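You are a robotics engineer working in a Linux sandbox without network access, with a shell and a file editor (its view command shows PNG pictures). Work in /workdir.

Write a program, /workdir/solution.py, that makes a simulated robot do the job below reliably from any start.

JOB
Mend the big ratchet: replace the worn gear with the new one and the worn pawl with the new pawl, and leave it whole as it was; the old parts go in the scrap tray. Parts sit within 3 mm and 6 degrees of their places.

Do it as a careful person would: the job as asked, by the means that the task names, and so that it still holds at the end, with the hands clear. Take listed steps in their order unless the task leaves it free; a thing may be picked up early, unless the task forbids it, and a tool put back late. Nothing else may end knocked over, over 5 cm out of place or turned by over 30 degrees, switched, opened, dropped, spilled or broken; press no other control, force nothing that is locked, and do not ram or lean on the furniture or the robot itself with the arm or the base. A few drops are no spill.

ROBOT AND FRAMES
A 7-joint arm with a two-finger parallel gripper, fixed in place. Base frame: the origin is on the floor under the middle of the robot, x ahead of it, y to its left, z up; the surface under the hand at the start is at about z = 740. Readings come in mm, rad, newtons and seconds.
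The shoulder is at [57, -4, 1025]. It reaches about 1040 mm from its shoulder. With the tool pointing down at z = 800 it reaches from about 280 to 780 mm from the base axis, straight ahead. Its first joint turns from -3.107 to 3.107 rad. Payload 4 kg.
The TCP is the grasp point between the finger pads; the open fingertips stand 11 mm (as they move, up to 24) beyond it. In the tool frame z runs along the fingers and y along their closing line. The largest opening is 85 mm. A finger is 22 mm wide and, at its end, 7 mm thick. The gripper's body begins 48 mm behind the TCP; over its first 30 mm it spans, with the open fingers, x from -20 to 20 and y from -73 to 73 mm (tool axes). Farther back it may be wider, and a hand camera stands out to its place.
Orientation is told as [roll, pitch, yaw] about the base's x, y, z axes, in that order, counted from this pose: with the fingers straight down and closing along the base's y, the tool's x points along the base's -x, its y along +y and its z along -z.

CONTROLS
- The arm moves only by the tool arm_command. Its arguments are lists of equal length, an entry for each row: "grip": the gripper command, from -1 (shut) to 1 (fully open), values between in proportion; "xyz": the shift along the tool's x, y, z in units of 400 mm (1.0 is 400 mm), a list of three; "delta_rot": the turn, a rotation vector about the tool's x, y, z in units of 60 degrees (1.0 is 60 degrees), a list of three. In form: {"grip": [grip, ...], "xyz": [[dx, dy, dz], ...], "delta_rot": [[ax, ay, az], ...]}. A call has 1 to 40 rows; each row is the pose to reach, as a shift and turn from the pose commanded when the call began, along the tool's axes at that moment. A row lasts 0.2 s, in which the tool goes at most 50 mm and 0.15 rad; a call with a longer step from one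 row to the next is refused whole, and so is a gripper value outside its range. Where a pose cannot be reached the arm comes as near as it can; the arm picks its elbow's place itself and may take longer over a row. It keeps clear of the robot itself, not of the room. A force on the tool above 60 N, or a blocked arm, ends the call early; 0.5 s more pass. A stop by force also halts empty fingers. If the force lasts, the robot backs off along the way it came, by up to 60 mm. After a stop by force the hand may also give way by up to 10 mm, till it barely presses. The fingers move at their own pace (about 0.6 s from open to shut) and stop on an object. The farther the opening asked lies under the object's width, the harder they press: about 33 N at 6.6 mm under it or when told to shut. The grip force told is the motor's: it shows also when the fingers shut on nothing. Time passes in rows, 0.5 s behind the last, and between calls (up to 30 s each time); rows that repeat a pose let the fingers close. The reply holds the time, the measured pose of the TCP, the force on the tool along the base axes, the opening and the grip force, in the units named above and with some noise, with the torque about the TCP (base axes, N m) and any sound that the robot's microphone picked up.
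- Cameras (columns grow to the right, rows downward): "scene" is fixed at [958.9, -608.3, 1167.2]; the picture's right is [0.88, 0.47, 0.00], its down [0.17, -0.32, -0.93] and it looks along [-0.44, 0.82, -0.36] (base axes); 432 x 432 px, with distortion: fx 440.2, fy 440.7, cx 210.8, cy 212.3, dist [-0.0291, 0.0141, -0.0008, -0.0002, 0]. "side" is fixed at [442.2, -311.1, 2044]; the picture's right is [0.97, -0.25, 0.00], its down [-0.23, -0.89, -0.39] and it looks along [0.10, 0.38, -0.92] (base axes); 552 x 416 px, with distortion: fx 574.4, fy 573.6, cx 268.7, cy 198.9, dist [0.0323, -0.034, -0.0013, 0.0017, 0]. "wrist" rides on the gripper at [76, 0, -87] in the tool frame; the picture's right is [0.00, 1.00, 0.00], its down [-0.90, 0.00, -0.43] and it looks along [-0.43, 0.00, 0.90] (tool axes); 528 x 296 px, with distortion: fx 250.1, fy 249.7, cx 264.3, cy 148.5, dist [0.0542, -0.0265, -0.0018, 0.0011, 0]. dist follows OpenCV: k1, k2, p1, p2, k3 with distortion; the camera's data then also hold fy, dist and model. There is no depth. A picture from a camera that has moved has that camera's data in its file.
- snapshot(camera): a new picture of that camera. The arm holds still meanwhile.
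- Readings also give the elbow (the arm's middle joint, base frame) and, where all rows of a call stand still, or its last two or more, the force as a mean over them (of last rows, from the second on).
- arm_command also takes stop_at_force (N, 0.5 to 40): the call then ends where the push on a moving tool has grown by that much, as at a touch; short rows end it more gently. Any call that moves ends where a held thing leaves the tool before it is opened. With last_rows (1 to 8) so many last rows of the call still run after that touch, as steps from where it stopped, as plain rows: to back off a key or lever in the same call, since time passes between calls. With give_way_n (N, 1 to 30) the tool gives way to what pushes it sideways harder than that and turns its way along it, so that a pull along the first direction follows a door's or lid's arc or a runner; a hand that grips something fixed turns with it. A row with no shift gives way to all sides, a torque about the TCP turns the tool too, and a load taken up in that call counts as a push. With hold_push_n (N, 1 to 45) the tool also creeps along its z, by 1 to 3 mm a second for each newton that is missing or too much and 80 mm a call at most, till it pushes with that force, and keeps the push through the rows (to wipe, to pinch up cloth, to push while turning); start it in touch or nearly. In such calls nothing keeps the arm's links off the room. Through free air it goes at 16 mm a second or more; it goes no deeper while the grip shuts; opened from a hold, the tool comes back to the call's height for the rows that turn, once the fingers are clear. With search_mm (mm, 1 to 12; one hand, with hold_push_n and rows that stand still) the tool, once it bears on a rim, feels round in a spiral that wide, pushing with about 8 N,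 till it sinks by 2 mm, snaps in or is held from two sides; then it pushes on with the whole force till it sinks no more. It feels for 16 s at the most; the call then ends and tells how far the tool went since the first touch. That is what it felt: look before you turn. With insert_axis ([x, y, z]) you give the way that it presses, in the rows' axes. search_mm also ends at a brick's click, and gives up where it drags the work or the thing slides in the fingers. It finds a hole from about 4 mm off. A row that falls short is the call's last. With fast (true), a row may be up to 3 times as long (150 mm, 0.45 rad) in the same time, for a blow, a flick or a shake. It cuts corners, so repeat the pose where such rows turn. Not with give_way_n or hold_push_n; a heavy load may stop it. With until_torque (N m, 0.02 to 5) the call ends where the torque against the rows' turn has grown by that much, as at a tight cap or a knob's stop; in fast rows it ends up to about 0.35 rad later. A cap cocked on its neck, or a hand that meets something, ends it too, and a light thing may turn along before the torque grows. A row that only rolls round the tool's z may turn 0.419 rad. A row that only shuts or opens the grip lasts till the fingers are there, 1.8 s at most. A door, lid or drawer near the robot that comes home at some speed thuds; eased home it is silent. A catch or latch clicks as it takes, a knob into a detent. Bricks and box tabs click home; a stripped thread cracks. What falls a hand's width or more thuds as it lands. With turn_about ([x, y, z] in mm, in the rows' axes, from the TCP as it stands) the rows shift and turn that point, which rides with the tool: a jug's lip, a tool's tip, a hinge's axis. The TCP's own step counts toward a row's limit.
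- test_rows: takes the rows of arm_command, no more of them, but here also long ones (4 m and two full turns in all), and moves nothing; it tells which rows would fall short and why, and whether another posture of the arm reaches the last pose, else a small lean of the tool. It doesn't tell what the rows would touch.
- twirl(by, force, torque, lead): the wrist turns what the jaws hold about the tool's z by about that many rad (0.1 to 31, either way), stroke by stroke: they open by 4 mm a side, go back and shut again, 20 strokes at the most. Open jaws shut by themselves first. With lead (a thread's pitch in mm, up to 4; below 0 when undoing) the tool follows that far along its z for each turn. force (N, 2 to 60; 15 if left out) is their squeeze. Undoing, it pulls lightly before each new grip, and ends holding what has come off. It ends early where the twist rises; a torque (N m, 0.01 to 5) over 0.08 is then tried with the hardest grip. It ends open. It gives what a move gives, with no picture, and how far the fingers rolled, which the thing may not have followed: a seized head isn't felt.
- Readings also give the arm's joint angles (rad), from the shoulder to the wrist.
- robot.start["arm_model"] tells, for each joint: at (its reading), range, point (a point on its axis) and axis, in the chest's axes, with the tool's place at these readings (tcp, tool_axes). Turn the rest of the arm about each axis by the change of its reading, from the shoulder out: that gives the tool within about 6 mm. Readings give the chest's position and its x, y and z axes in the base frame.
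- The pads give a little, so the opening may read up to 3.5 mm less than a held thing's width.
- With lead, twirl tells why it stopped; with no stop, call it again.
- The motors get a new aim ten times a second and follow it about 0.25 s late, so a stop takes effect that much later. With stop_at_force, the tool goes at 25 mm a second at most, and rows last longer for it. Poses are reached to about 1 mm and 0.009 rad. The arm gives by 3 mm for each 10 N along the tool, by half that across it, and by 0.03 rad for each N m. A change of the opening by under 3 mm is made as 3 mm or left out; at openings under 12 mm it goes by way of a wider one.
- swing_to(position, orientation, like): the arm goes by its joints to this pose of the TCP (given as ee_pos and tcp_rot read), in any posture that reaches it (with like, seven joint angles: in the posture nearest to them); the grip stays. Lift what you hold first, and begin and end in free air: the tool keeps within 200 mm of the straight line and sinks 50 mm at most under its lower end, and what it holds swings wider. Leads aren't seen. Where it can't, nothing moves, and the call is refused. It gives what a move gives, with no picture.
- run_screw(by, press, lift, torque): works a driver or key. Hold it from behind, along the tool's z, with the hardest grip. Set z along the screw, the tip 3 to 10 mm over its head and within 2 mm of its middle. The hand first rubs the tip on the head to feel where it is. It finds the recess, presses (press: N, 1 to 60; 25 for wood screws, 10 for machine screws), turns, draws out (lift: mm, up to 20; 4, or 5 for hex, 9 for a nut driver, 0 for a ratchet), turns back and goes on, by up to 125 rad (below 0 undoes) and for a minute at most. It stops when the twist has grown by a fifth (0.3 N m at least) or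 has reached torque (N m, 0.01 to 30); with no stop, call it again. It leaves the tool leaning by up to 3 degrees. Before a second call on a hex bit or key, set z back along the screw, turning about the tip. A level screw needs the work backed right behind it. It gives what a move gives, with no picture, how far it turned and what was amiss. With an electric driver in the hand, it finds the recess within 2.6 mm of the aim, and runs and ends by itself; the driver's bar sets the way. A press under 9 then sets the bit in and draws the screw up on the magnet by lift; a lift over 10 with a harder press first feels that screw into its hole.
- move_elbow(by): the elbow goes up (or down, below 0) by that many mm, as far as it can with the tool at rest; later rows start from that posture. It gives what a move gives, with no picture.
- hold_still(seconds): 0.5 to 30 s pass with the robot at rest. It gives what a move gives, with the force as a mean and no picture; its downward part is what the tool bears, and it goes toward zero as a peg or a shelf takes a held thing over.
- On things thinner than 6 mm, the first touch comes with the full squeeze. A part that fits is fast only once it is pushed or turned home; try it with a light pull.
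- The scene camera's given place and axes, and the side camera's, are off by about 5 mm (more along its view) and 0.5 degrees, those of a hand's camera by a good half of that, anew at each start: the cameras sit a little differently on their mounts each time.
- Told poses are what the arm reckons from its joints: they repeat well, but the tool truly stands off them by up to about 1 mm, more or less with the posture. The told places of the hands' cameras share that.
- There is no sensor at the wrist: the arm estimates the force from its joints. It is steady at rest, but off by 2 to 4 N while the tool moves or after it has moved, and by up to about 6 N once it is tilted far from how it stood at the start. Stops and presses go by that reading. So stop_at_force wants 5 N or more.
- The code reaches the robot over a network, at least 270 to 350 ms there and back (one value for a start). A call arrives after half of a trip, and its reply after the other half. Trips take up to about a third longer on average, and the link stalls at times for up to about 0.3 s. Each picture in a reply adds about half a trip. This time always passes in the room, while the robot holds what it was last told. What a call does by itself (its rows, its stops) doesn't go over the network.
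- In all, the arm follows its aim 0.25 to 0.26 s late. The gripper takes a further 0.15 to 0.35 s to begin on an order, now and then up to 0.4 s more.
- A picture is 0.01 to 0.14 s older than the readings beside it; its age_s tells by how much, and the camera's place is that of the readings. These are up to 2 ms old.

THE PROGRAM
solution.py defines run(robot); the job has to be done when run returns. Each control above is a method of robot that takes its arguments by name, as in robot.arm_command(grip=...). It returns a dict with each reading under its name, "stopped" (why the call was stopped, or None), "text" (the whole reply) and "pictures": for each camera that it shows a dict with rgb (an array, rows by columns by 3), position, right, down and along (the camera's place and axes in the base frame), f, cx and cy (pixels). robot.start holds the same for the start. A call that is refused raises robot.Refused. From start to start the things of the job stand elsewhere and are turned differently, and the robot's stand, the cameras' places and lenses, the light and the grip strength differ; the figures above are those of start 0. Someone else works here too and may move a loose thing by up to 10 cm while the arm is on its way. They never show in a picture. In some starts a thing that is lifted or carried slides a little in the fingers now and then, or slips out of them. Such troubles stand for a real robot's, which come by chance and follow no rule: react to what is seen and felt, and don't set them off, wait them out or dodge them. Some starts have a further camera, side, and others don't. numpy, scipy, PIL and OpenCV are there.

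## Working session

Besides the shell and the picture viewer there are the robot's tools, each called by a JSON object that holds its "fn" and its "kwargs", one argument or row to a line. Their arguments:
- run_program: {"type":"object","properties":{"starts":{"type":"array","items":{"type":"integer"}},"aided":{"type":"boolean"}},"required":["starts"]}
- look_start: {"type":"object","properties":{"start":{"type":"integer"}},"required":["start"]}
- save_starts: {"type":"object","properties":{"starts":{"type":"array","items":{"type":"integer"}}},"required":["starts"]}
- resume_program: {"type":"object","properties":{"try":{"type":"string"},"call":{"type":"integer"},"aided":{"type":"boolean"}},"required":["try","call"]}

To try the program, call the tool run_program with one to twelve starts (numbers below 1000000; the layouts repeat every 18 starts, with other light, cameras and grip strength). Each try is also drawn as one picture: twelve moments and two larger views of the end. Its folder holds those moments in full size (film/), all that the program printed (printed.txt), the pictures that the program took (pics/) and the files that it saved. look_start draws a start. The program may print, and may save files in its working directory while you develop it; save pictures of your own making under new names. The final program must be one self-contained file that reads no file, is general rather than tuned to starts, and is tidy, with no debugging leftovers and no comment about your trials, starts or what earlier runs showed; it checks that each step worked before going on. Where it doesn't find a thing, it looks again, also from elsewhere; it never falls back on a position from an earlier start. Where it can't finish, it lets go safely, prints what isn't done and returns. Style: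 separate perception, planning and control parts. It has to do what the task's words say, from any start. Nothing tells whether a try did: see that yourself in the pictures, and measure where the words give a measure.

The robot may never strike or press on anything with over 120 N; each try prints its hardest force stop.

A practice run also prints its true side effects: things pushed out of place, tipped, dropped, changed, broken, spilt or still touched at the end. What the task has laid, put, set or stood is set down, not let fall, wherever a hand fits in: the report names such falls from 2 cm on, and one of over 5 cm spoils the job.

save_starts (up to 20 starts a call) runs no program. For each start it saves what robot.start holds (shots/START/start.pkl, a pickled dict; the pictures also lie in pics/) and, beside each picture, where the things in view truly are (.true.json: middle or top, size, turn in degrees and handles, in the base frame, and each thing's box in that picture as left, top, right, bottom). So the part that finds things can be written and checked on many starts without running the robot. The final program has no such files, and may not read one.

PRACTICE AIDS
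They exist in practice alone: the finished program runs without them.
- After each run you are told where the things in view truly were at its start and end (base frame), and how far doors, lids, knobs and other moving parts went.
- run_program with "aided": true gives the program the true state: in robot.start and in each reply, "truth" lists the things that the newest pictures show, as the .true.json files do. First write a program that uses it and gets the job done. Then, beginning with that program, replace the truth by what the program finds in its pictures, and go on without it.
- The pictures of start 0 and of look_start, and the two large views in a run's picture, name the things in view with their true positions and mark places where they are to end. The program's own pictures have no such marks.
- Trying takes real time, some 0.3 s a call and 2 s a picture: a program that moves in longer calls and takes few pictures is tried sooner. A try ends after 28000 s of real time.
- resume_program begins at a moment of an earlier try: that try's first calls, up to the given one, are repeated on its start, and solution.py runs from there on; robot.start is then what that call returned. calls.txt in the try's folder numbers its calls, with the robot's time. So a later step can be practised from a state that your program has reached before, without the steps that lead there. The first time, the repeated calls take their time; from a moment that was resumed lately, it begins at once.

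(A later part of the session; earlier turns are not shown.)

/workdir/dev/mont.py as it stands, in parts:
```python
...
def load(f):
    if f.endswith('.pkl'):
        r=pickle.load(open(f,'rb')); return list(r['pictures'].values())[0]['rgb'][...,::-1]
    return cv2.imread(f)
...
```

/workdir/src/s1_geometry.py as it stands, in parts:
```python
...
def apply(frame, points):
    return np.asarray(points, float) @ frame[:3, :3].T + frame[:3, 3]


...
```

```bash
cd /workdir; for s in 1 2 5 6; do echo == $s; cut -c1-250 runs/010_start$s/log.txt; done
```

```text
== 1
#3 t4 head [539.6 317.1 740.0] y-44.7 t0.0 e0.62 c0.65 | 
#6   !  ['out of reach, approached as far as the arm can: row 16 (row 16: joint 4, 6 at its end (1 is at the shoulder); short by 5.0 mm and 0.105 rad)'] [619.1, 326.6, 1091.2] 85.1
#8 t18 tray [425.8 398.1 740.0] y133.6 t0.0 e0.89 c0.84 | 
#8 t18 new gear [519.4 499.3 740.0] y-2.8 t0.0 e0.52 c0.89 | [541.3 61.3 740.0] y37.0 t0.0 e0.09 c1.00 | [661.2 398.7 740.0] y17.2 t0.0 e0.36 c0.34 |  TRUE [520.0, 497.0] y90.0 t0 z[740.0, 790.0]
#8 t18 new pawl [664.0 403.7 740.0] y103.1 t0.0 e0.49 c0.83 | [549.6 64.5 740.0] y-25.7 t0.0 e0.12 c1.00 | [446.0 166.5 740.0] y119.9 t0.0 e0.11 c0.64 |  TRUE [663.0, 401.0] y106.0 t0 z[740.0, 783.0]
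#14 t35 calibrated [540.2 315.6 739.6] y-44.9 t0.0 e0.61 c0.90 | [540.2 315.6 739.6] y-44.9 t0.0 e0.73 c0.85 | [540.2 315.6 739.6] y-44.9 t0.0 e0.68 c0.91 |  mount [-0.05 -1.07 -0.63 -0.38 -0.06 -0.03]
#17 t42 calibrated [540.2 315.6 738.8] y-44.9 t0.0 e0.61 c0.90 | [540.2 315.6 738.8] y-44.9 t0.0 e0.73 c0.86 | [540.2 315.6 738.8] y-44.9 t0.0 e0.68 c0.91 |  mount [-0.03 -1.23  0.12 -0.32 -0.07 -0.03]
#23 t50 held cover [540.2 315.6 774.8] y-44.9 t0.0 e0.66 c0.66 | [540.4 315.5 774.9] y-45.1 t0.6 e0.66 c0.66 |  TRUE [550.0, 306.0] y-45.0 t0 z[776.0, 784.0]
#24   !  ['heard: pop'] [540.0, 316.2, 812.1] 54.7
#25 t54 held cover [540.1 316.2 789.3] y-44.9 t0.0 e0.69 c0.86 | [540.1 315.2 789.3] y-45.0 t0.5 e0.75 c0.87 |  TRUE [550.0, 306.0] y-45.0 t1 z[789.0, 798.0]
#27 t58 held cover [514.2 197.4 766.6] y-44.9 t0.1 e0.73 c0.88 | [514.6 197.2 767.4] y-45.1 t0.2 e0.84 c0.86 |  TRUE [524.0, 187.0] y-45.0 t1 z[767.0, 776.0]
#30 t65 lowered 0.3 
#31 t65 held cover [515.7 196.9 739.1] y-44.9 t0.0 e0.72 c0.90 | [515.9 196.5 739.8] y-44.7 t0.5 e0.80 c0.90 |  TRUE [525.0, 187.0] y-45.0 t0 z[740.0, 748.0]
#40 t81 held worn gear [540.2 315.5 755.8] y-44.9 t0.0 e0.50 c0.74 | [540.5 315.0 756.4] y-44.8 t0.6 e0.54 c0.76 |  TRUE [541.0, 315.0] y-45.0 t0 z[757.0, 807.0]
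#42 t84 held worn gear [539.9 315.1 770.5] y-44.9 t0.1 e0.63 c0.92 | [539.7 314.4 771.3] y-45.0 t1.0 e0.64 c0.93 |  TRUE [541.0, 314.0] y-45.0 t0 z[771.0, 821.0]
#44 t90 held worn gear [403.6 378.6 788.8] y-44.9 t0.1 e0.53 c0.93 | [404.7 378.1 788.2] y-44.7 t2.0 e0.66 c0.95 |  TRUE [404.0, 378.0] y-45.0 t0 z[790.0, 840.0]
#45 t90 tray [426.5 395.9 738.8] y139.3 t0.0 e0.64 c0.86 | 
#48 t98 lowered -0.9 
#49 t98 held worn gear [404.1 377.8 743.1] y-44.9 t0.1 e0.58 c0.87 | [405.1 377.4 742.1] y-44.8 t1.7 e0.64 c0.89 |  TRUE [405.0, 377.0] y-45.0 t0 z[744.0, 794.0]
#58 t115 held worn pawl [563.4 292.0 755.8] y-44.9 t0.0 e0.50 c0.89 | [564.4 291.5 755.7] y-44.1 t2.3 e0.57 c0.93 |  TRUE [563.0, 292.0] y-45.0 t0 z[757.0, 800.0]
#60 t118 held worn pawl [563.6 292.2 770.4] y-44.9 t0.0 e0.61 c0.94 | [563.9 291.9 771.9] y-45.2 t3.0 e0.66 c0.94 |  TRUE [563.0, 292.0] y-45.0 t0 z[771.0, 814.0]
#62 t123 held worn pawl [447.2 419.2 788.5] y-44.9 t0.0 e0.54 c0.90 | [446.8 420.0 792.4] y-44.0 t1.6 e0.59 c0.93 |  TRUE [447.0, 420.0] y-45.0 t0 z[790.0, 833.0]
#63 t123 tray [425.6 396.1 738.8] y130.8 t0.0 e0.64 c0.84 | 
#65 t130 lowered -1.1 
#66 t130 held worn pawl [447.5 419.8 742.9] y-44.9 t0.1 e0.55 c0.86 | [447.8 419.4 744.2] y-44.9 t3.2 e0.64 c0.90 |  TRUE [447.0, 420.0] y-45.0 t0 z[744.0, 787.0]
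#72 t143 calibrated [540.2 315.7 738.8] y-44.9 t0.0 e0.61 c0.90 | [540.2 315.7 738.8] y-44.9 t0.0 e0.73 c0.85 | [540.2 315.7 738.8] y-44.9 t0.0 e0.69 c0.91 | [540.2 315.7 738.8] y-44.9 t0.0 e0.72 c0.96 | [540.2 315.7 738.8] y-44.9 t0.0 e0.71 c0.95 | 
#74 t148 new pawl [662.7 403.6 738.8] y105.8 t0.0 e0.54 c0.73 |  TRUE [663.0, 401.0] y106.0 t0 z[740.0, 783.0]
#78 t158 new pawl [663.0 402.8 738.8] y107.8 t0.0 e0.59 c0.91 | [662.8 402.8 738.8] y106.6 t0.0 e0.60 c0.83 | [662.9 403.2 738.8] y106.8 t0.0 e0.57 c0.82 |  TRUE [663.0, 401.0] y106.0 t0 z[740.0, 783.0]
#83 t168 held new pawl [662.7 403.2 738.8] y106.8 t0.0 e0.37 c0.54 | [663.4 402.7 738.9] y107.1 t0.9 e0.48 c0.54 |  TRUE [663.0, 401.0] y106.0 t0 z[740.0, 783.0]
#86 t177 held new pawl [563.5 292.7 791.2] y-45.1 t0.2 e0.44 c0.91 | [563.0 292.7 791.8] y-45.5 t2.2 e0.48 c0.92 |  TRUE [563.0, 293.0] y-46.0 t0 z[792.0, 836.0]
#88 t183 lowered -0.1 
#89 t183 held new pawl [563.2 292.7 755.7] y-45.1 t0.1 e0.12 c0.95 | [562.6 291.4 755.9] y-45.9 t2.6 e0.23 c0.96 |  TRUE [563.0, 293.0] y-46.0 t0 z[757.0, 800.0]
#93 t190 new gear [519.0 497.9 738.8] y1.1 t0.0 e0.61 c0.96 |  TRUE [520.0, 497.0] y90.0 t0 z[740.0, 790.0]
#97 t195 new gear [519.1 498.0 738.8] y1.7 t0.0 e0.60 c0.96 | [519.4 498.1 738.8] y1.4 t0.0 e0.62 c0.77 | [519.2 498.0 738.8] y1.1 t0.0 e0.61 c0.90 |  TRUE [520.0, 497.0] y90.0 t0 z[740.0, 790.0]
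#103 t206 held new gear [518.7 498.0 738.8] y1.1 t0.0 e0.52 c0.91 | [518.2 498.3 738.9] y1.2 t0.4 e0.55 c0.89 |  TRUE [520.0, 498.0] y91.0 t0 z[740.0, 790.0]
#105 t211 held new gear [540.1 316.6 814.5] y44.9 t0.2 e0.51 c0.98 | [540.1 317.4 814.0] y45.9 t2.1 e0.57 c0.99 |  TRUE [541.0, 316.0] y135.0 t0 z[816.0, 866.0]
#109 t222 lowered 0.2 
#110 t222 held new gear [539.9 315.9 756.0] y44.9 t0.2 e0.32 c1.00 | [539.9 316.1 755.7] y45.1 t1.2 e0.34 c1.00 |  TRUE [540.0, 315.0] y135.0 t0 z[757.0, 807.0]
#114 t229 cover [516.2 196.6 738.8] y-44.6 t0.0 e0.92 c0.93 |  TRUE [526.0, 187.0] y-45.0 t0 z[740.0, 748.0]
#118 t235 cover [515.9 196.5 738.8] y-44.7 t0.0 e0.91 c0.94 | [516.3 196.3 738.8] y-45.0 t0.0 e0.87 c0.89 | [516.1 196.5 738.8] y-44.8 t0.0 e0.89 c0.92 |  TRUE [526.0, 187.0] y-45.0 t0 z[740.0, 748.0]
#125 t246 held cover [516.7 197.1 738.8] y-44.8 t0.0 e0.76 c0.90 | [516.3 196.8 739.5] y-45.1 t0.8 e0.80 c0.90 |  TRUE [526.0, 187.0] y-45.0 t0 z[740.0, 748.0]
#127 t250 held cover [539.6 316.3 821.0] y-44.8 t0.1 e0.74 c0.90 | [539.4 316.2 821.6] y-45.4 t0.1 e0.80 c0.90 |  TRUE [549.0, 306.0] y-45.0 t0 z[822.0, 830.0]
#131 t260 lowered 0.7 
#132 t260 held cover [540.5 316.2 775.5] y-44.8 t0.2 e0.55 c0.91 | [540.0 316.2 776.8] y-45.2 t0.5 e0.57 c0.90 |  TRUE [550.0, 306.0] y-45.0 t0 z[777.0, 785.0]
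#137 t270 press 1.1 3.6 34.6  
#138 t272 press 0.9 7.2 35.0  
#139 t273 press 0.9 10.2 35.0  
#140 t274 press 0.7 13.5 35.0  
#141   !  ['heard: snap'] [547.8, 311.6, 806.9] 31.2
#141 t276 press 0.1 14.3 31.2 heard: snap 
#144 END
== 2
#3 t4 head [472.0 167.4 740.0] y-45.0 t0.0 e0.62 c0.70 | 
#7 t16 tray [357.0 248.5 740.0] y131.1 t0.0 e0.77 c0.83 | 
#7 t16 new gear [536.2 332.8 740.0] y21.6 t0.0 e0.49 c0.78 | [470.6 -91.9 740.0] y35.4 t0.0 e0.06 c1.00 | [239.6 149.9 740.0] y77.4 t0.0 e0.16 c0.77 |  TRUE [537.0, 338.0] y-67.0 t0 z[740.0, 790.0]
#7 t16 new pawl [483.2 -94.1 740.0] y120.6 t0.0 e0.11 c1.00 | [251.0 141.4 740.0] y-146.8 t0.0 e0.20 c0.79 | [641.8 105.9 740.0] y-142.6 t0.0 e0.36 c0.45 |  TRUE [644.0, 110.0] y-137.0 t0 z[740.0, 783.0]
#13 t33 calibrated [468.6 176.3 740.8] y-45.0 t0.0 e0.59 c0.89 | [468.6 176.3 740.8] y-45.0 t0.0 e0.43 c0.68 | [468.6 176.3 740.8] y-45.0 t0.0 e0.20 c0.66 |  mount [ 0.81 -0.62 -0.01  0.09 -0.   -0.01]
#16 t39 calibrated [468.7 176.2 738.5] y-45.0 t0.0 e0.59 c0.89 | [468.7 176.2 738.5] y-45.0 t0.0 e0.43 c0.68 | [468.7 176.2 738.5] y-45.0 t0.0 e0.20 c0.67 |  mount [ 0.84 -1.73  1.86  0.07 -0.01 -0.01]
#21 t47 held cover [467.9 175.3 774.5] y-45.0 t0.0 e0.14 c0.53 | [468.4 173.4 777.5] y-45.4 t0.6 e0.44 c0.60 |  TRUE [479.0, 164.0] y-45.0 t0 z[776.0, 784.0]
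#22   !  ['heard: pop'] [468.4, 175.9, 810.4] 54.8
#23 t50 held cover [468.2 176.0 788.1] y-45.1 t0.0 e0.29 c0.69 | [468.3 174.7 792.7] y-46.0 t1.8 e0.57 c0.77 |  TRUE [479.0, 164.0] y-45.0 t1 z[789.0, 798.0]
#25 t54 held cover [553.0 251.1 767.4] y-45.0 t0.1 e0.22 c0.66 | [553.5 250.0 772.1] y-46.3 t0.9 e0.53 c0.79 |  TRUE [564.0, 240.0] y-45.0 t1 z[768.0, 778.0]
#29 t62 lowered 0.3 
#30 t62 held cover [552.6 251.7 738.8] y-45.0 t0.1 e0.13 c0.68 | [552.7 249.9 743.1] y-44.9 t1.1 e0.53 c0.84 |  TRUE [564.0, 240.0] y-45.0 t0 z[740.0, 748.0]
#37 t75 held worn gear [468.4 175.8 755.5] y-45.0 t0.0 e0.24 c0.55 | [468.7 176.7 762.8] y-45.3 t1.3 e0.30 c0.62 |  TRUE [471.0, 174.0] y-45.0 t0 z[757.0, 807.0]
#39 t78 held worn gear [468.0 176.2 769.6] y-44.9 t0.1 e0.41 c0.73 | [467.5 177.0 774.1] y-44.8 t2.0 e0.44 c0.75 |  TRUE [470.0, 174.0] y-45.0 t0 z[771.0, 821.0]
#41 t83 held worn gear [333.8 228.4 788.3] y-45.0 t0.1 e0.18 c0.76 | [333.9 230.2 796.9] y-44.5 t3.6 e0.31 c0.80 |  TRUE [336.0, 226.0] y-45.0 t0 z[790.0, 840.0]
#42 t83 tray [358.3 249.9 738.5] y139.3 t0.0 e0.62 c0.88 | 
#46 t92 lowered -1.4 
#47 t92 held worn gear [334.3 228.6 742.6] y-44.9 t0.1 e0.11 c0.70 | [334.5 230.5 751.8] y-44.4 t3.3 e0.29 c0.74 |  TRUE [337.0, 227.0] y-45.0 t0 z[744.0, 794.0]
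#54 t105 held worn pawl [491.7 152.4 755.5] y-45.0 t0.0 e0.01 c0.65 | [492.2 150.6 759.7] y-46.2 t0.2 e0.31 c0.78 |  TRUE [493.0, 152.0] y-44.0 t0 z[757.0, 800.0]
#56 t108 held worn pawl [491.6 152.1 770.0] y-45.1 t0.0 e0.09 c0.72 | [492.9 148.9 773.4] y-45.1 t1.7 e0.55 c0.92 |  TRUE [492.0, 152.0] y-44.0 t0 z[771.0, 814.0]
#58 t113 held worn pawl [379.2 267.7 787.9] y-45.1 t0.0 e0.04 c0.66 | [380.8 264.6 791.4] y-45.7 t2.0 e0.34 c0.86 |  TRUE [380.0, 267.0] y-44.0 t0 z[789.0, 832.0]
#59 t113 tray [354.5 248.4 738.5] y130.5 t0.0 e0.61 c0.84 | 
#63 t122 lowered -1.5 
#64 t122 held worn pawl [379.8 268.2 742.5] y-45.0 t0.1 e-0.02 c0.53 | [381.7 264.3 744.7] y-45.7 t1.0 e0.38 c0.72 |  TRUE [381.0, 267.0] y-44.0 t0 z[744.0, 787.0]
#70 t135 calibrated [468.9 175.9 738.5] y-44.9 t0.0 e0.59 c0.89 | [468.9 175.9 738.5] y-44.9 t0.0 e0.44 c0.70 | [468.9 175.9 738.5] y-44.9 t0.0 e0.21 c0.68 | [468.9 175.9 738.5] y-44.9 t0.0 e0.41 c0.78 | [468.9 175.9 738.5] y-44.9 t0.0 e0.28 c0.79 | 
#73 t144 new pawl [475.5 -108.0 738.5] y-107.2 t0.0 e0.15 c1.00 |  TRUE [644.0, 110.0] y-137.0 t0 z[740.0, 783.0]
#77 t152 new pawl [830.2 148.3 738.5] y-38.1 t0.0 e0.24 c0.00 |  TRUE [644.0, 110.0] y-137.0 t0 z[740.0, 783.0]
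#79 t158 new pawl [404.9 -57.8 738.5] y-110.5 t0.0 e0.26 c1.00 |  TRUE [644.0, 110.0] y-137.0 t0 z[740.0, 783.0]
#79 t158 setback the new pawl was not found 
#81 t161 new pawl [466.0 -102.0 738.5] y-4.9 t0.0 e0.09 c1.00 |  TRUE [644.0, 110.0] y-137.0 t0 z[740.0, 783.0]
#83 t164 setback the new pawl was not found 
#85 t167 new pawl [465.1 -102.8 738.5] y-102.8 t0.0 e0.14 c1.00 |  TRUE [644.0, 110.0] y-137.0 t0 z[740.0, 783.0]
#89 t174 new pawl [275.7 -31.3 738.5] y91.0 t0.0 e0.11 c0.91 |  TRUE [644.0, 110.0] y-137.0 t0 z[740.0, 783.0]
#89 t174 setback the new pawl was not found 
#89 END
== 5
#3 t4 head [394.2 316.8 740.0] y-45.3 t0.0 e0.63 c0.71 | 
#7 t15 tray [280.5 398.1 740.0] y133.3 t0.0 e0.88 c0.74 | 
#7 t15 new gear [549.7 288.9 740.0] y28.2 t0.0 e0.47 c0.69 | [549.5 288.9 740.0] y22.1 t0.0 e0.46 c0.69 | [364.9 97.1 740.0] y-14.1 t0.0 e0.10 c0.97 |  TRUE [554.0, 286.0] y33.0 t0 z[740.0, 790.0]
#7 t15 new pawl [512.3 363.6 740.0] y113.7 t0.0 e0.34 c0.66 | [380.7 85.3 740.0] y44.4 t0.0 e0.10 c1.00 | [258.6 172.1 740.0] y89.4 t0.0 e0.10 c0.84 |  TRUE [517.0, 359.0] y-1.0 t0 z[740.0, 783.0]
#14 t34 calibrated [399.1 315.0 739.1] y-45.0 t0.0 e0.63 c0.88 | [399.1 315.0 739.1] y-45.0 t0.0 e0.71 c0.83 | [399.1 315.0 739.1] y-45.0 t0.0 e0.67 c0.90 |  mount [ 0.52  1.82  0.53 -0.49  0.08  0.03]
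#17 t40 calibrated [399.2 314.9 738.9] y-45.1 t0.0 e0.63 c0.88 | [399.2 314.9 738.9] y-45.1 t0.0 e0.70 c0.83 | [399.2 314.9 738.9] y-45.1 t0.0 e0.66 c0.90 |  mount [ 0.64  2.1   0.66 -0.39  0.07  0.03]
#22 t48 held cover [399.2 315.0 774.9] y-45.1 t0.0 e0.64 c0.67 | [399.5 315.0 774.8] y-45.5 t0.4 e0.64 c0.67 |  TRUE [409.0, 306.0] y-45.0 t0 z[776.0, 784.0]
#23   !  ['heard: pop'] [399.2, 314.9, 811.8] 54.8
#24 t51 held cover [399.4 314.8 789.4] y-45.1 t0.1 e0.74 c0.88 | [399.3 314.7 789.3] y-45.3 t0.8 e0.75 c0.88 |  TRUE [409.0, 305.0] y-45.0 t1 z[790.0, 799.0]
#26 t55 held cover [440.0 431.0 767.4] y-45.1 t0.1 e0.76 c0.88 | [440.1 430.7 767.9] y-45.4 t0.6 e0.83 c0.87 |  TRUE [449.0, 422.0] y-45.0 t1 z[768.0, 777.0]
#28 t61 lowered 0.1 
#29 t61 held cover [439.8 431.3 739.0] y-45.1 t0.1 e0.71 c0.90 | [440.1 431.3 739.6] y-45.3 t0.3 e0.76 c0.90 |  TRUE [449.0, 422.0] y-45.0 t0 z[740.0, 748.0]
#36 t74 held worn gear [399.2 314.9 755.9] y-45.1 t0.0 e0.52 c0.77 | [399.3 314.8 755.4] y-44.9 t0.7 e0.53 c0.77 |  TRUE [399.0, 315.0] y-45.0 t0 z[757.0, 807.0]
#38 t77 held worn gear [398.8 314.6 770.1] y-45.1 t0.0 e0.61 c0.91 | [398.5 314.6 772.4] y-45.1 t1.5 e0.61 c0.93 |  TRUE [399.0, 315.0] y-45.0 t0 z[771.0, 821.0]
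#40 t83 held worn gear [258.5 377.3 788.4] y-45.1 t0.0 e0.55 c0.92 | [259.9 377.1 787.3] y-44.2 t1.5 e0.63 c0.94 |  TRUE [259.0, 377.0] y-45.0 t0 z[790.0, 840.0]
#41 t83 tray [286.1 396.4 738.9] y139.4 t0.0 e0.59 c0.84 | 
#43 t90 lowered -1.0 
#44 t90 held worn gear [258.6 376.9 743.0] y-45.1 t0.0 e0.56 c0.88 | [259.8 376.4 741.5] y-45.1 t1.2 e0.62 c0.91 |  TRUE [259.0, 377.0] y-45.0 t0 z[744.0, 794.0]
#52 t104 held worn pawl [422.6 291.7 755.9] y-45.1 t0.0 e0.45 c0.89 | [423.2 291.3 756.5] y-44.9 t2.7 e0.54 c0.93 |  TRUE [422.0, 293.0] y-45.0 t0 z[757.0, 800.0]
#54 t108 held worn pawl [421.9 291.2 769.4] y-45.1 t0.1 e0.58 c0.92 | [422.4 291.0 770.9] y-45.0 t2.7 e0.65 c0.94 |  TRUE [422.0, 292.0] y-45.0 t0 z[771.0, 814.0]
#56 t112 held worn pawl [302.2 418.2 787.5] y-45.1 t0.0 e0.54 c0.89 | [301.8 419.2 791.5] y-44.4 t0.8 e0.58 c0.90 |  TRUE [302.0, 419.0] y-45.0 t0 z[788.0, 831.0]
#57 t112 tray [284.3 396.8 738.9] y130.8 t0.0 e0.60 c0.82 | 
#61 t122 lowered -0.9 
#62 t122 held worn pawl [302.8 420.0 743.1] y-45.1 t0.1 e0.51 c0.85 | [302.5 420.5 746.6] y-45.1 t1.2 e0.53 c0.88 |  TRUE [302.0, 421.0] y-45.0 t0 z[744.0, 787.0]
#68 t135 calibrated [399.2 315.0 738.9] y-45.1 t0.0 e0.63 c0.88 | [399.2 315.0 738.9] y-45.1 t0.0 e0.71 c0.83 | [399.2 315.0 738.9] y-45.1 t0.0 e0.67 c0.90 | [399.2 315.0 738.9] y-45.1 t0.0 e0.71 c0.97 | [399.2 315.0 738.9] y-45.1 t0.0 e0.64 c0.96 | 
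#70 t138 new pawl [518.7 359.7 738.9] y0.4 t0.0 e0.59 c0.90 |  TRUE [517.0, 359.0] y-1.0 t0 z[740.0, 783.0]
#74 t145 new pawl [518.3 359.7 738.9] y-0.8 t0.0 e0.54 c0.94 | [518.5 359.3 738.9] y-1.6 t0.0 e0.60 c0.83 | [518.5 359.7 738.9] y-0.4 t0.0 e0.57 c0.89 |  TRUE [517.0, 359.0] y-1.0 t0 z[740.0, 783.0]
#81 t157 held new pawl [518.5 360.2 738.9] y-0.4 t0.0 e0.49 c0.92 | [518.1 360.0 739.8] y-0.2 t0.9 e0.53 c0.91 |  TRUE [517.0, 360.0] y0.0 t0 z[740.0, 783.0]
#83 t161 held new pawl [422.7 291.5 790.9] y-45.0 t0.3 e0.25 c0.98 | [422.2 291.4 791.4] y-44.9 t1.8 e0.38 c0.99 |  TRUE [422.0, 292.0] y-45.0 t0 z[792.0, 835.0]
#85 t167 lowered 0.1 
#86 t167 held new pawl [422.5 291.3 756.0] y-45.0 t0.3 e0.15 c0.99 | [423.0 290.9 755.0] y-44.9 t1.3 e0.24 c0.99 |  TRUE [422.0, 292.0] y-45.0 t0 z[757.0, 800.0]
#90 t174 new gear [554.4 286.3 738.9] y32.5 t0.0 e0.63 c0.95 |  TRUE [554.0, 286.0] y33.0 t0 z[740.0, 790.0]
#94 t179 new gear [554.5 286.6 738.9] y33.0 t0.0 e0.64 c0.95 | [554.5 286.3 738.9] y31.8 t0.0 e0.59 c0.89 | [554.5 286.4 738.9] y32.7 t0.0 e0.61 c0.93 |  TRUE [554.0, 286.0] y33.0 t0 z[740.0, 790.0]
#100 t190 held new gear [554.4 286.4 738.9] y32.7 t0.0 e0.55 c0.98 | [554.8 286.9 739.3] y33.3 t1.7 e0.55 c0.97 |  TRUE [555.0, 286.0] y33.0 t0 z[740.0, 790.0]
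#102 t195 held new gear [399.1 314.5 814.3] y44.9 t0.1 e0.56 c0.98 | [398.9 314.9 814.2] y45.1 t0.5 e0.55 c0.98 |  TRUE [399.0, 315.0] y45.0 t0 z[816.0, 866.0]
#104 t203 lowered 0.2 
#105 t203 held new gear [399.7 315.0 756.1] y44.9 t0.1 e0.36 c0.99 | [399.3 315.3 756.4] y45.0 t1.0 e0.38 c0.99 |  TRUE [400.0, 315.0] y45.0 t0 z[757.0, 807.0]
#109 t210 cover [440.1 431.4 738.9] y-45.1 t0.0 e0.89 c0.94 |  TRUE [449.0, 422.0] y-45.0 t0 z[740.0, 748.0]
#113 t216 cover [440.1 431.6 738.9] y-45.3 t0.0 e0.88 c0.94 | [440.3 431.2 738.9] y-45.1 t0.0 e0.81 c0.91 | [440.1 431.4 738.9] y-45.1 t0.0 e0.86 c0.93 |  TRUE [449.0, 422.0] y-45.0 t0 z[740.0, 748.0]
#119 t225 held cover [440.4 431.6 738.9] y-45.1 t0.0 e0.74 c0.91 | [440.2 431.7 739.7] y-45.6 t0.2 e0.78 c0.91 |  TRUE [450.0, 422.0] y-45.0 t0 z[740.0, 748.0]
#121 t229 held cover [398.7 315.0 822.0] y-45.2 t0.1 e0.71 c0.91 | [398.9 314.8 822.5] y-45.5 t0.1 e0.78 c0.91 |  TRUE [408.0, 305.0] y-45.0 t0 z[823.0, 831.0]
#123 t236 lowered 0.7 
#124 t236 held cover [399.6 315.0 775.6] y-45.1 t0.0 e0.51 c0.94 | [399.8 314.9 776.5] y-45.5 t0.5 e0.57 c0.92 |  TRUE [409.0, 306.0] y-45.0 t0 z[777.0, 785.0]
#129 t246 press 0.7 1.6 34.5  
#130 t247 press 0.6 6.0 34.5  
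#131 t249 press 0.5 9.8 34.5  
#132 t250 press 0.4 13.6 34.8  
#133   !  ['heard: snap'] [405.5, 309.1, 806.6] 33.5
#133 t252 press -0.3 15.1 33.5 heard: snap 
#134   ! stopped in row 3: the held thing left the tool; the commanded pose is now the measured one [] [405.2, 308.2, 816.2] 30.5
#134 END
== 6
#3 t5 head [471.8 310.5 740.0] y-45.6 t0.0 e0.60 c0.69 | 
#7 t16 tray [354.7 393.7 740.0] y134.3 t0.0 e0.91 c0.90 | 
#7 t16 new gear [451.9 507.4 740.0] y80.0 t0.0 e0.49 c0.87 | [364.9 156.7 740.0] y62.1 t0.0 e0.23 c0.64 | [343.2 177.9 740.0] y35.2 t0.0 e0.24 c0.52 |  TRUE [452.0, 508.0] y-96.0 t0 z[740.0, 790.0]
#7 t16 new pawl [639.2 280.0 740.0] y142.3 t0.0 e0.49 c0.53 | [422.7 107.6 740.0] y-140.7 t0.0 e-0.01 c0.91 | [365.4 167.6 740.0] y118.0 t0.0 e0.19 c0.50 |  TRUE [640.0, 280.0] y-113.0 t0 z[740.0, 783.0]
#14 t35 calibrated [470.5 315.4 743.9] y-45.2 t0.0 e0.63 c0.88 | [470.5 315.4 743.9] y-45.2 t0.0 e0.73 c0.86 | [470.5 315.4 743.9] y-45.2 t0.0 e0.70 c0.93 |  mount [ 2.14 -0.88  1.21 -0.41  0.03 -0.  ]
#17 t42 calibrated [470.5 315.4 739.1] y-45.2 t0.0 e0.62 c0.87 | [470.5 315.4 739.1] y-45.2 t0.0 e0.72 c0.86 | [470.5 315.4 739.1] y-45.2 t0.0 e0.70 c0.93 |  mount [ 2.15 -2.75  5.51 -0.36  0.03 -0.  ]
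#22 t49 held cover [470.4 315.2 775.1] y-45.2 t0.0 e0.65 c0.66 | [470.1 315.4 775.6] y-45.5 t0.7 e0.66 c0.65 |  TRUE [479.0, 306.0] y-45.0 t0 z[776.0, 784.0]
#23   !  ['heard: pop'] [471.1, 315.8, 811.6] 54.8
#24 t52 held cover [470.7 316.3 788.7] y-45.2 t0.3 e0.73 c0.85 | [470.3 316.1 788.5] y-45.3 t1.3 e0.77 c0.85 |  TRUE [479.0, 307.0] y-45.0 t1 z[788.0, 798.0]
#26 t57 held cover [407.4 224.6 769.7] y-45.2 t0.0 e0.79 c0.87 | [407.2 224.8 770.7] y-45.4 t0.9 e0.84 c0.85 |  TRUE [416.0, 215.0] y-45.0 t1 z[770.0, 779.0]
#28 t62 lowered 0.4 
#29 t62 held cover [408.2 224.8 739.5] y-45.2 t0.0 e0.81 c0.90 | [408.0 225.0 740.0] y-45.3 t0.4 e0.81 c0.90 |  TRUE [417.0, 215.0] y-45.0 t0 z[740.0, 748.0]
#38 t78 held worn gear [470.8 315.7 756.1] y-45.2 t0.0 e0.57 c0.76 | [471.1 315.3 755.8] y-45.0 t0.8 e0.58 c0.77 |  TRUE [470.0, 315.0] y-46.0 t0 z[757.0, 807.0]
#40 t82 held worn gear [470.3 315.7 769.8] y-45.1 t0.0 e0.64 c0.91 | [471.0 315.3 770.2] y-45.0 t1.6 e0.69 c0.93 |  TRUE [470.0, 315.0] y-46.0 t0 z[771.0, 821.0]
#42 t86 held worn gear [333.8 372.5 787.7] y-45.1 t0.0 e0.62 c0.93 | [334.6 372.3 786.8] y-44.4 t1.8 e0.64 c0.94 |  TRUE [334.0, 372.0] y-46.0 t0 z[789.0, 839.0]
#43 t86 tray [357.1 395.5 739.1] y138.8 t0.0 e0.64 c0.86 | 
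#47 t97 lowered -0.9 
#48 t97 held worn gear [332.7 372.6 743.1] y-45.1 t0.1 e0.60 c0.87 | [333.2 373.2 746.1] y-43.4 t2.5 e0.65 c0.88 |  TRUE [333.0, 372.0] y-45.0 t0 z[744.0, 794.0]
#56 t111 held worn pawl [493.9 292.1 756.1] y-45.2 t0.0 e0.46 c0.91 | [494.0 291.0 755.4] y-45.5 t2.3 e0.58 c0.94 |  TRUE [492.0, 293.0] y-45.0 t0 z[757.0, 800.0]
#58 t114 held worn pawl [493.4 291.6 768.8] y-45.2 t0.2 e0.56 c0.94 | [493.3 291.1 769.3] y-45.9 t2.8 e0.65 c0.95 |  TRUE [492.0, 292.0] y-45.0 t0 z[770.0, 813.0]
#60 t119 held worn pawl [377.2 415.1 788.2] y-45.2 t0.1 e0.55 c0.94 | [377.2 414.9 789.1] y-44.9 t3.0 e0.66 c0.95 |  TRUE [376.0, 416.0] y-45.0 t0 z[789.0, 832.0]
#61 t119 tray [352.9 393.4 739.1] y130.5 t0.0 e0.62 c0.81 | 
#64 t128 lowered -1.2 
#65 t128 held worn pawl [375.7 414.7 742.8] y-45.2 t0.1 e0.50 c0.89 | [375.6 414.2 743.6] y-45.7 t3.2 e0.64 c0.92 |  TRUE [374.0, 416.0] y-45.0 t0 z[744.0, 787.0]
#71 t141 calibrated [470.5 315.4 739.1] y-45.2 t0.0 e0.62 c0.88 | [470.5 315.4 739.1] y-45.2 t0.0 e0.73 c0.86 | [470.5 315.4 739.1] y-45.2 t0.0 e0.70 c0.93 | [470.5 315.4 739.1] y-45.2 t0.0 e0.74 c0.97 | [470.5 315.4 739.1] y-45.2 t0.0 e0.65 c0.97 | 
#73 t144 new pawl [639.8 279.5 739.1] y-114.1 t0.0 e0.66 c0.93 |  TRUE [640.0, 280.0] y-113.0 t0 z[740.0, 783.0]
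#77 t151 new pawl [640.0 279.7 739.1] y-114.3 t0.0 e0.58 c0.95 | [639.7 279.7 739.1] y-113.6 t0.0 e0.50 c0.79 | [639.8 279.6 739.1] y-113.9 t0.0 e0.56 c0.89 |  TRUE [640.0, 280.0] y-113.0 t0 z[740.0, 783.0]
#84 t163 held new pawl [639.8 279.6 739.1] y-113.9 t0.0 e0.37 c0.79 | [639.3 279.7 739.0] y-113.8 t0.6 e0.39 c0.74 |  TRUE [640.0, 280.0] y-113.0 t0 z[740.0, 783.0]
#86 t168 held new pawl [494.4 292.3 791.2] y-45.4 t0.2 e0.29 c1.00 | [494.4 292.5 792.3] y-45.1 t1.9 e0.35 c1.00 |  TRUE [494.0, 293.0] y-44.0 t0 z[792.0, 835.0]
#90 t176 lowered -0.4 
#91 t176 held new pawl [493.5 292.6 755.7] y-45.4 t0.1 e0.10 c1.00 | [493.6 291.6 755.9] y-44.9 t1.9 e0.18 c1.00 |  TRUE [493.0, 293.0] y-44.0 t0 z[757.0, 800.0]
#95 t183 new gear [452.3 508.1 739.1] y84.3 t0.0 e0.63 c0.95 |  TRUE [452.0, 508.0] y-96.0 t0 z[740.0, 790.0]
#99 t189 new gear [452.3 508.2 739.1] y85.1 t0.0 e0.59 c0.95 | [452.0 508.2 739.1] y85.0 t0.0 e0.61 c0.78 | [452.2 508.2 739.1] y85.0 t0.0 e0.61 c0.90 |  TRUE [452.0, 508.0] y-96.0 t0 z[740.0, 790.0]
#105 t200 held new gear [452.7 508.1 739.1] y85.0 t0.0 e0.54 c0.88 | [452.2 508.6 737.7] y85.1 t2.2 e0.59 c0.90 |  TRUE [452.0, 508.0] y-95.0 t0 z[740.0, 790.0]
#107 t205 held new gear [471.3 316.1 815.6] y134.8 t0.3 e0.10 c0.46 | [471.9 316.0 792.9] y135.4 t1.2 e0.36 c0.82 |  TRUE [465.0, 322.0] y-45.0 t0 z[801.0, 851.0]
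#111 t213 lowered 33.8 
#112 t213 held new gear [470.9 315.8 789.9] y134.8 t0.2 e0.07 c0.57 | [471.0 316.4 769.4] y133.7 t0.4 e0.33 c0.84 |  TRUE [465.0, 321.0] y-45.0 t0 z[776.0, 826.0]
#116 t220 cover [408.6 225.1 739.1] y-45.3 t0.0 e0.90 c0.94 |  TRUE [417.0, 215.0] y-45.0 t0 z[740.0, 748.0]
#120 t226 cover [408.7 224.9 739.1] y-45.2 t0.0 e0.91 c0.94 | [408.6 224.6 739.1] y-45.4 t0.0 e0.86 c0.88 | [408.6 224.9 739.1] y-45.4 t0.0 e0.89 c0.92 |  TRUE [417.0, 215.0] y-45.0 t0 z[740.0, 748.0]
#125 t235 held cover [409.0 225.2 739.1] y-45.4 t0.0 e0.78 c0.90 | [408.6 225.4 740.2] y-45.5 t0.9 e0.80 c0.89 |  TRUE [418.0, 216.0] y-45.0 t0 z[740.0, 748.0]
#127 t239 held cover [470.9 315.8 822.3] y-45.4 t0.0 e0.78 c0.90 | [470.4 315.9 822.9] y-45.7 t0.3 e0.80 c0.89 |  TRUE [480.0, 306.0] y-45.0 t0 z[823.0, 831.0]
#129 t244 lowered 32.0 
#130 t244 held cover [470.2 315.9 807.1] y-45.3 t0.2 e0.23 c0.92 | [469.6 316.5 811.1] y-44.5 t0.7 e0.35 c0.90 |  TRUE [479.0, 307.0] y-45.0 t20 z[799.0, 834.0]
#135 t253 press 11.3 1.1 34.8  
#136 t255 press 11.1 3.9 34.8  
#137 t256 press 10.9 7.6 34.4  
#138 t258 press 7.1 5.5 38.0  
#139 t259 press 7.1 9.1 37.6  
#140 t261 press 7.1 14.6 37.6  
#141 t262 press 7.0 18.2 37.6  
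#142 t263 press 6.7 23.1 37.6  
#143 t264 press 5.4 25.0 38.0  
#144 t266 press 4.3 26.8 38.4  
#145 t267 press 2.6 28.0 38.4  
#146 t268 press 1.5 29.1 38.8  
#151 END
```

```bash
cd /workdir && ls runs/010_start2 runs/010_start2/pics | head -80; cat dev/mont.py; python3 dev/mont.py a.png 2 1.5 - runs/010_start2/pics/00[0-9]_wrist.png
```

```text
runs/010_start2:
calls.txt
film
film.png
log.txt
pics
printed.txt
solution.py
v003.pkl
v005.pkl
v007.pkl
v009.pkl
v011.pkl
v013.pkl
v021.pkl
v023.pkl
v025.pkl
v030.pkl
v037.pkl
v039.pkl
v041.pkl
v042.pkl
v047.pkl
v054.pkl
v056.pkl
v058.pkl
v059.pkl
v064.pkl
v068.pkl
v070.pkl
v073.pkl
v075.pkl
v077.pkl
v079.pkl
v081.pkl
v083.pkl
v085.pkl
v087.pkl
v089.pkl

runs/010_start2/pics:
000_scene.json
000_scene.png
000_side.json
000_side.png
000_wrist.json
000_wrist.png
003_wrist.json
003_wrist.png
006_wrist.json
006_wrist.png
009_wrist.json
009_wrist.png
012_wrist.json
012_wrist.png
014_wrist.json
014_wrist.png
017_wrist.json
017_wrist.png
027_wrist.json
027_wrist.png
030_wrist.json
030_wrist.png
032_wrist.json
032_wrist.png
039_wrist.json
039_wrist.png
048_wrist.json
048_wrist.png
050_wrist.json
050_wrist.png
053_wrist.json
053_wrist.png
054_wrist.json
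054_wrist.png
060_wrist.json
060_wrist.png
069_wrist.json
069_wrist.png
071_wrist.json
import sys,pickle,numpy as np,cv2
def load(f):
    if f.endswith('.pkl'):
        r=pickle.load(open(f,'rb')); return list(r['pictures'].values())[0]['rgb'][...,::-1]
    return cv2.imread(f)
def mont(ims,nc):
    H=max(i.shape[0] for i in ims);W=max(i.shape[1] for i in ims)
    ims=list(ims)
    while len(ims)%nc: ims.append(np.zeros_like(ims[0]))
    ims=[np.pad(i,((0,H-i.shape[0]),(0,W-i.shape[1]),(0,0))) for i in ims]
    return np.vstack([np.hstack(ims[i:i+nc]) for i in range(0,len(ims),nc)])
if __name__=='__main__':
    out,nc,sc,crop=sys.argv[1],int(sys.argv[2]),float(sys.argv[3]),sys.argv[4]
    ims=[]
    for f in sys.argv[5:]:
        im=load(f)
        if crop!='-':
            x0,y0,x1,y1=map(int,crop.split(',')); im=im[y0:y1,x0:x1]
        ims.append(cv2.resize(im,None,fx=sc,fy=sc,interpolation=cv2.INTER_CUBIC))
    cv2.imwrite(out,mont(ims,nc))
```

```bash
cd /workdir && python3 dev/mont.py a.png 2 1.5 - runs/010_start2/v0{03,05,07,09,11,13}.pkl
```

```text
(no output)
```

View /workdir/a.png

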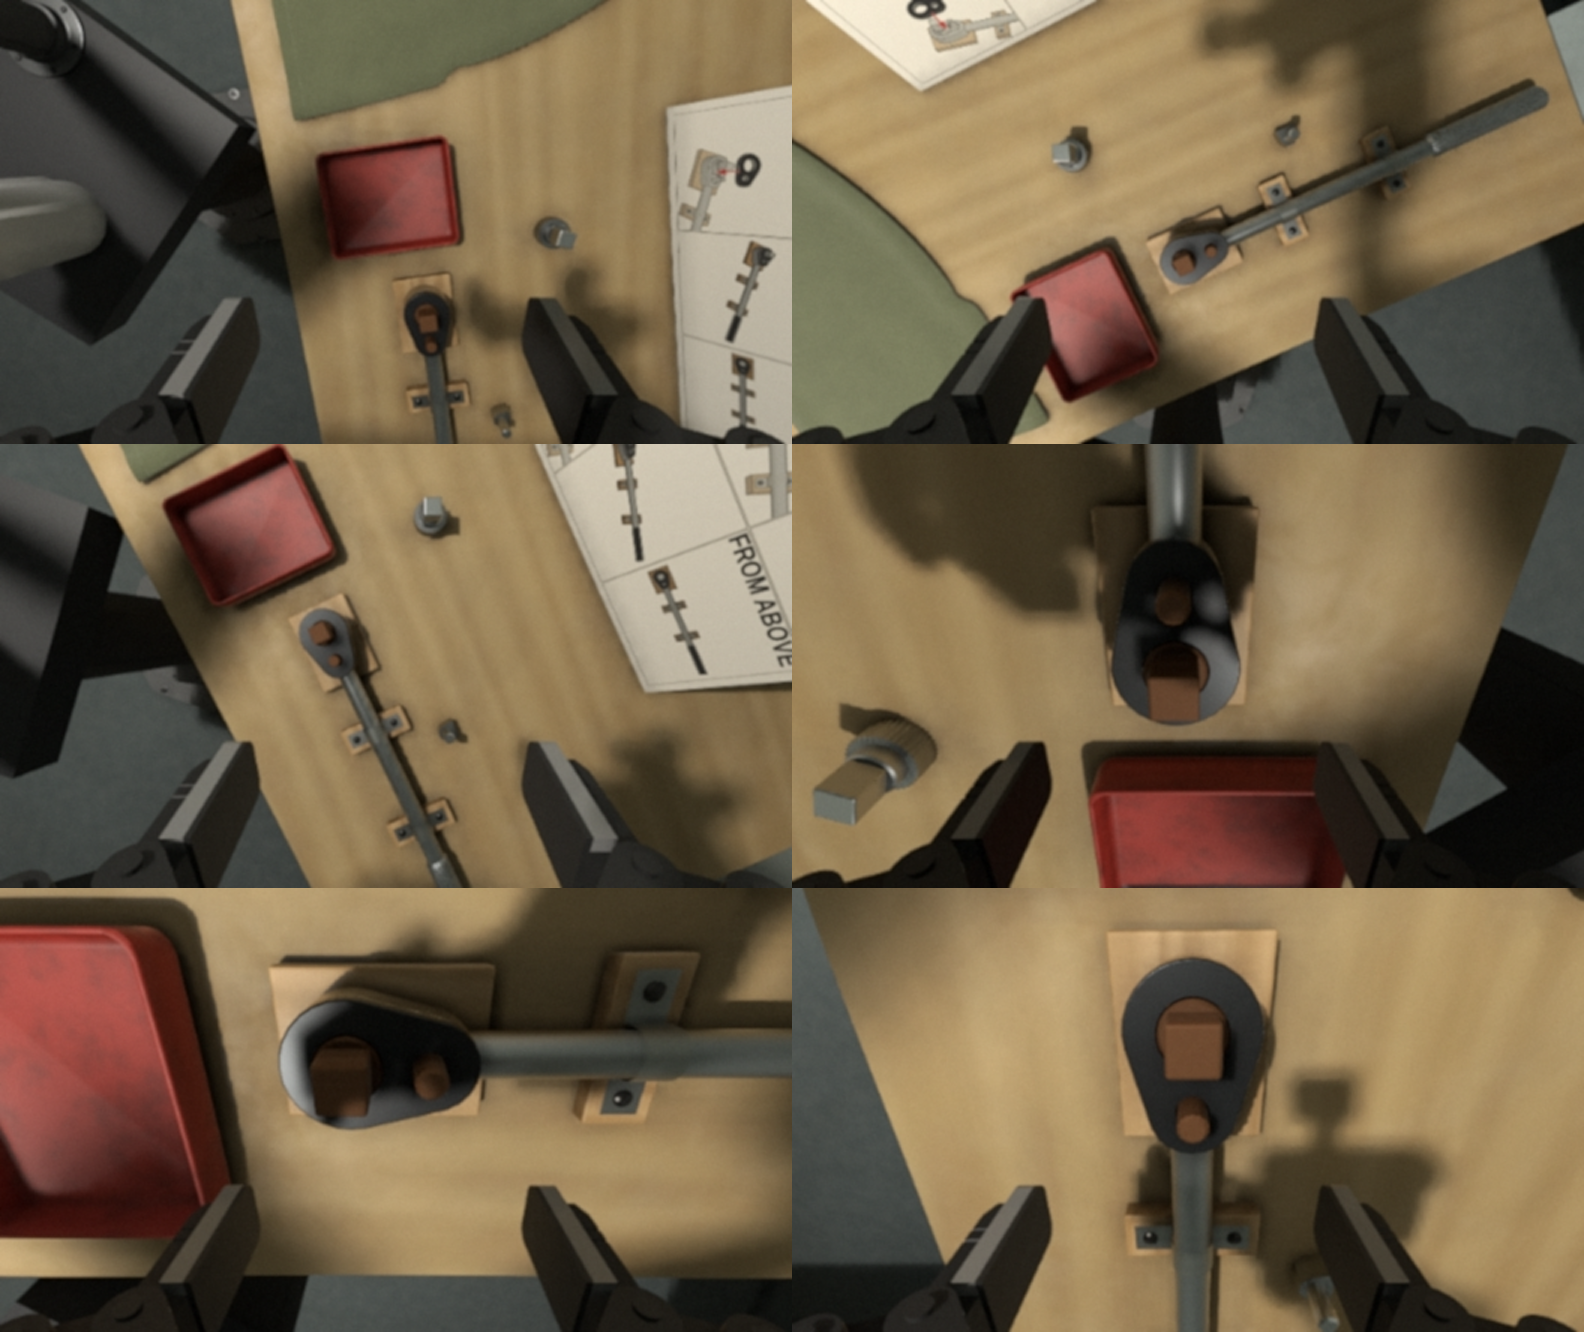

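```bash
cd /workdir && python3 dev/mont.py a.png 3 2.5 160,60,370,296 runs/010_start6/v{105,107,112,086,091,127}.pkl; python3 - <<'E'
exec(open('/workdir/dev/lib.py').read())
for n in (105,107,112):
    r=pickle.load(open('runs/010_start6/v%03d.pkl'%n,'rb'))
    t=[t for t in r['truth'] if t['name']=='new gear'][0]; print(t); print(apply(np.linalg.inv(r['tool']),t['centre']), r['open'])
E
sed -n 104,108p runs/010_start6/calls.txt | cut -c1-300
```

```text
{'name': 'new gear', 'centre': [452.0, 508.0, 765.0], 'size': [38.0, 38.0, 50.0], 'yaw': -95.0, 'tilt': 0, 'foot_top_z': [740.0, 790.0]}
[-0.15 -0.65 28.5 ] 18.8
{'name': 'new gear', 'centre': [465.0, 322.0, 826.0], 'size': [38.0, 38.0, 50.0], 'yaw': -45.0, 'tilt': 0, 'foot_top_z': [801.0, 851.0]}
[ 8.56 -0.3  43.96] 18.8
{'name': 'new gear', 'centre': [465.0, 321.0, 801.0], 'size': [38.0, 38.0, 50.0], 'yaw': -45.0, 'tilt': 0, 'foot_top_z': [776.0, 826.0]}
[ 7.84 -0.51 43.28] 18.8
104 199.9 s arm_command
105 200.2 s snapshot
106 204.9 s arm_command
107 205.2 s snapshot
108 206.7 s arm_command
```

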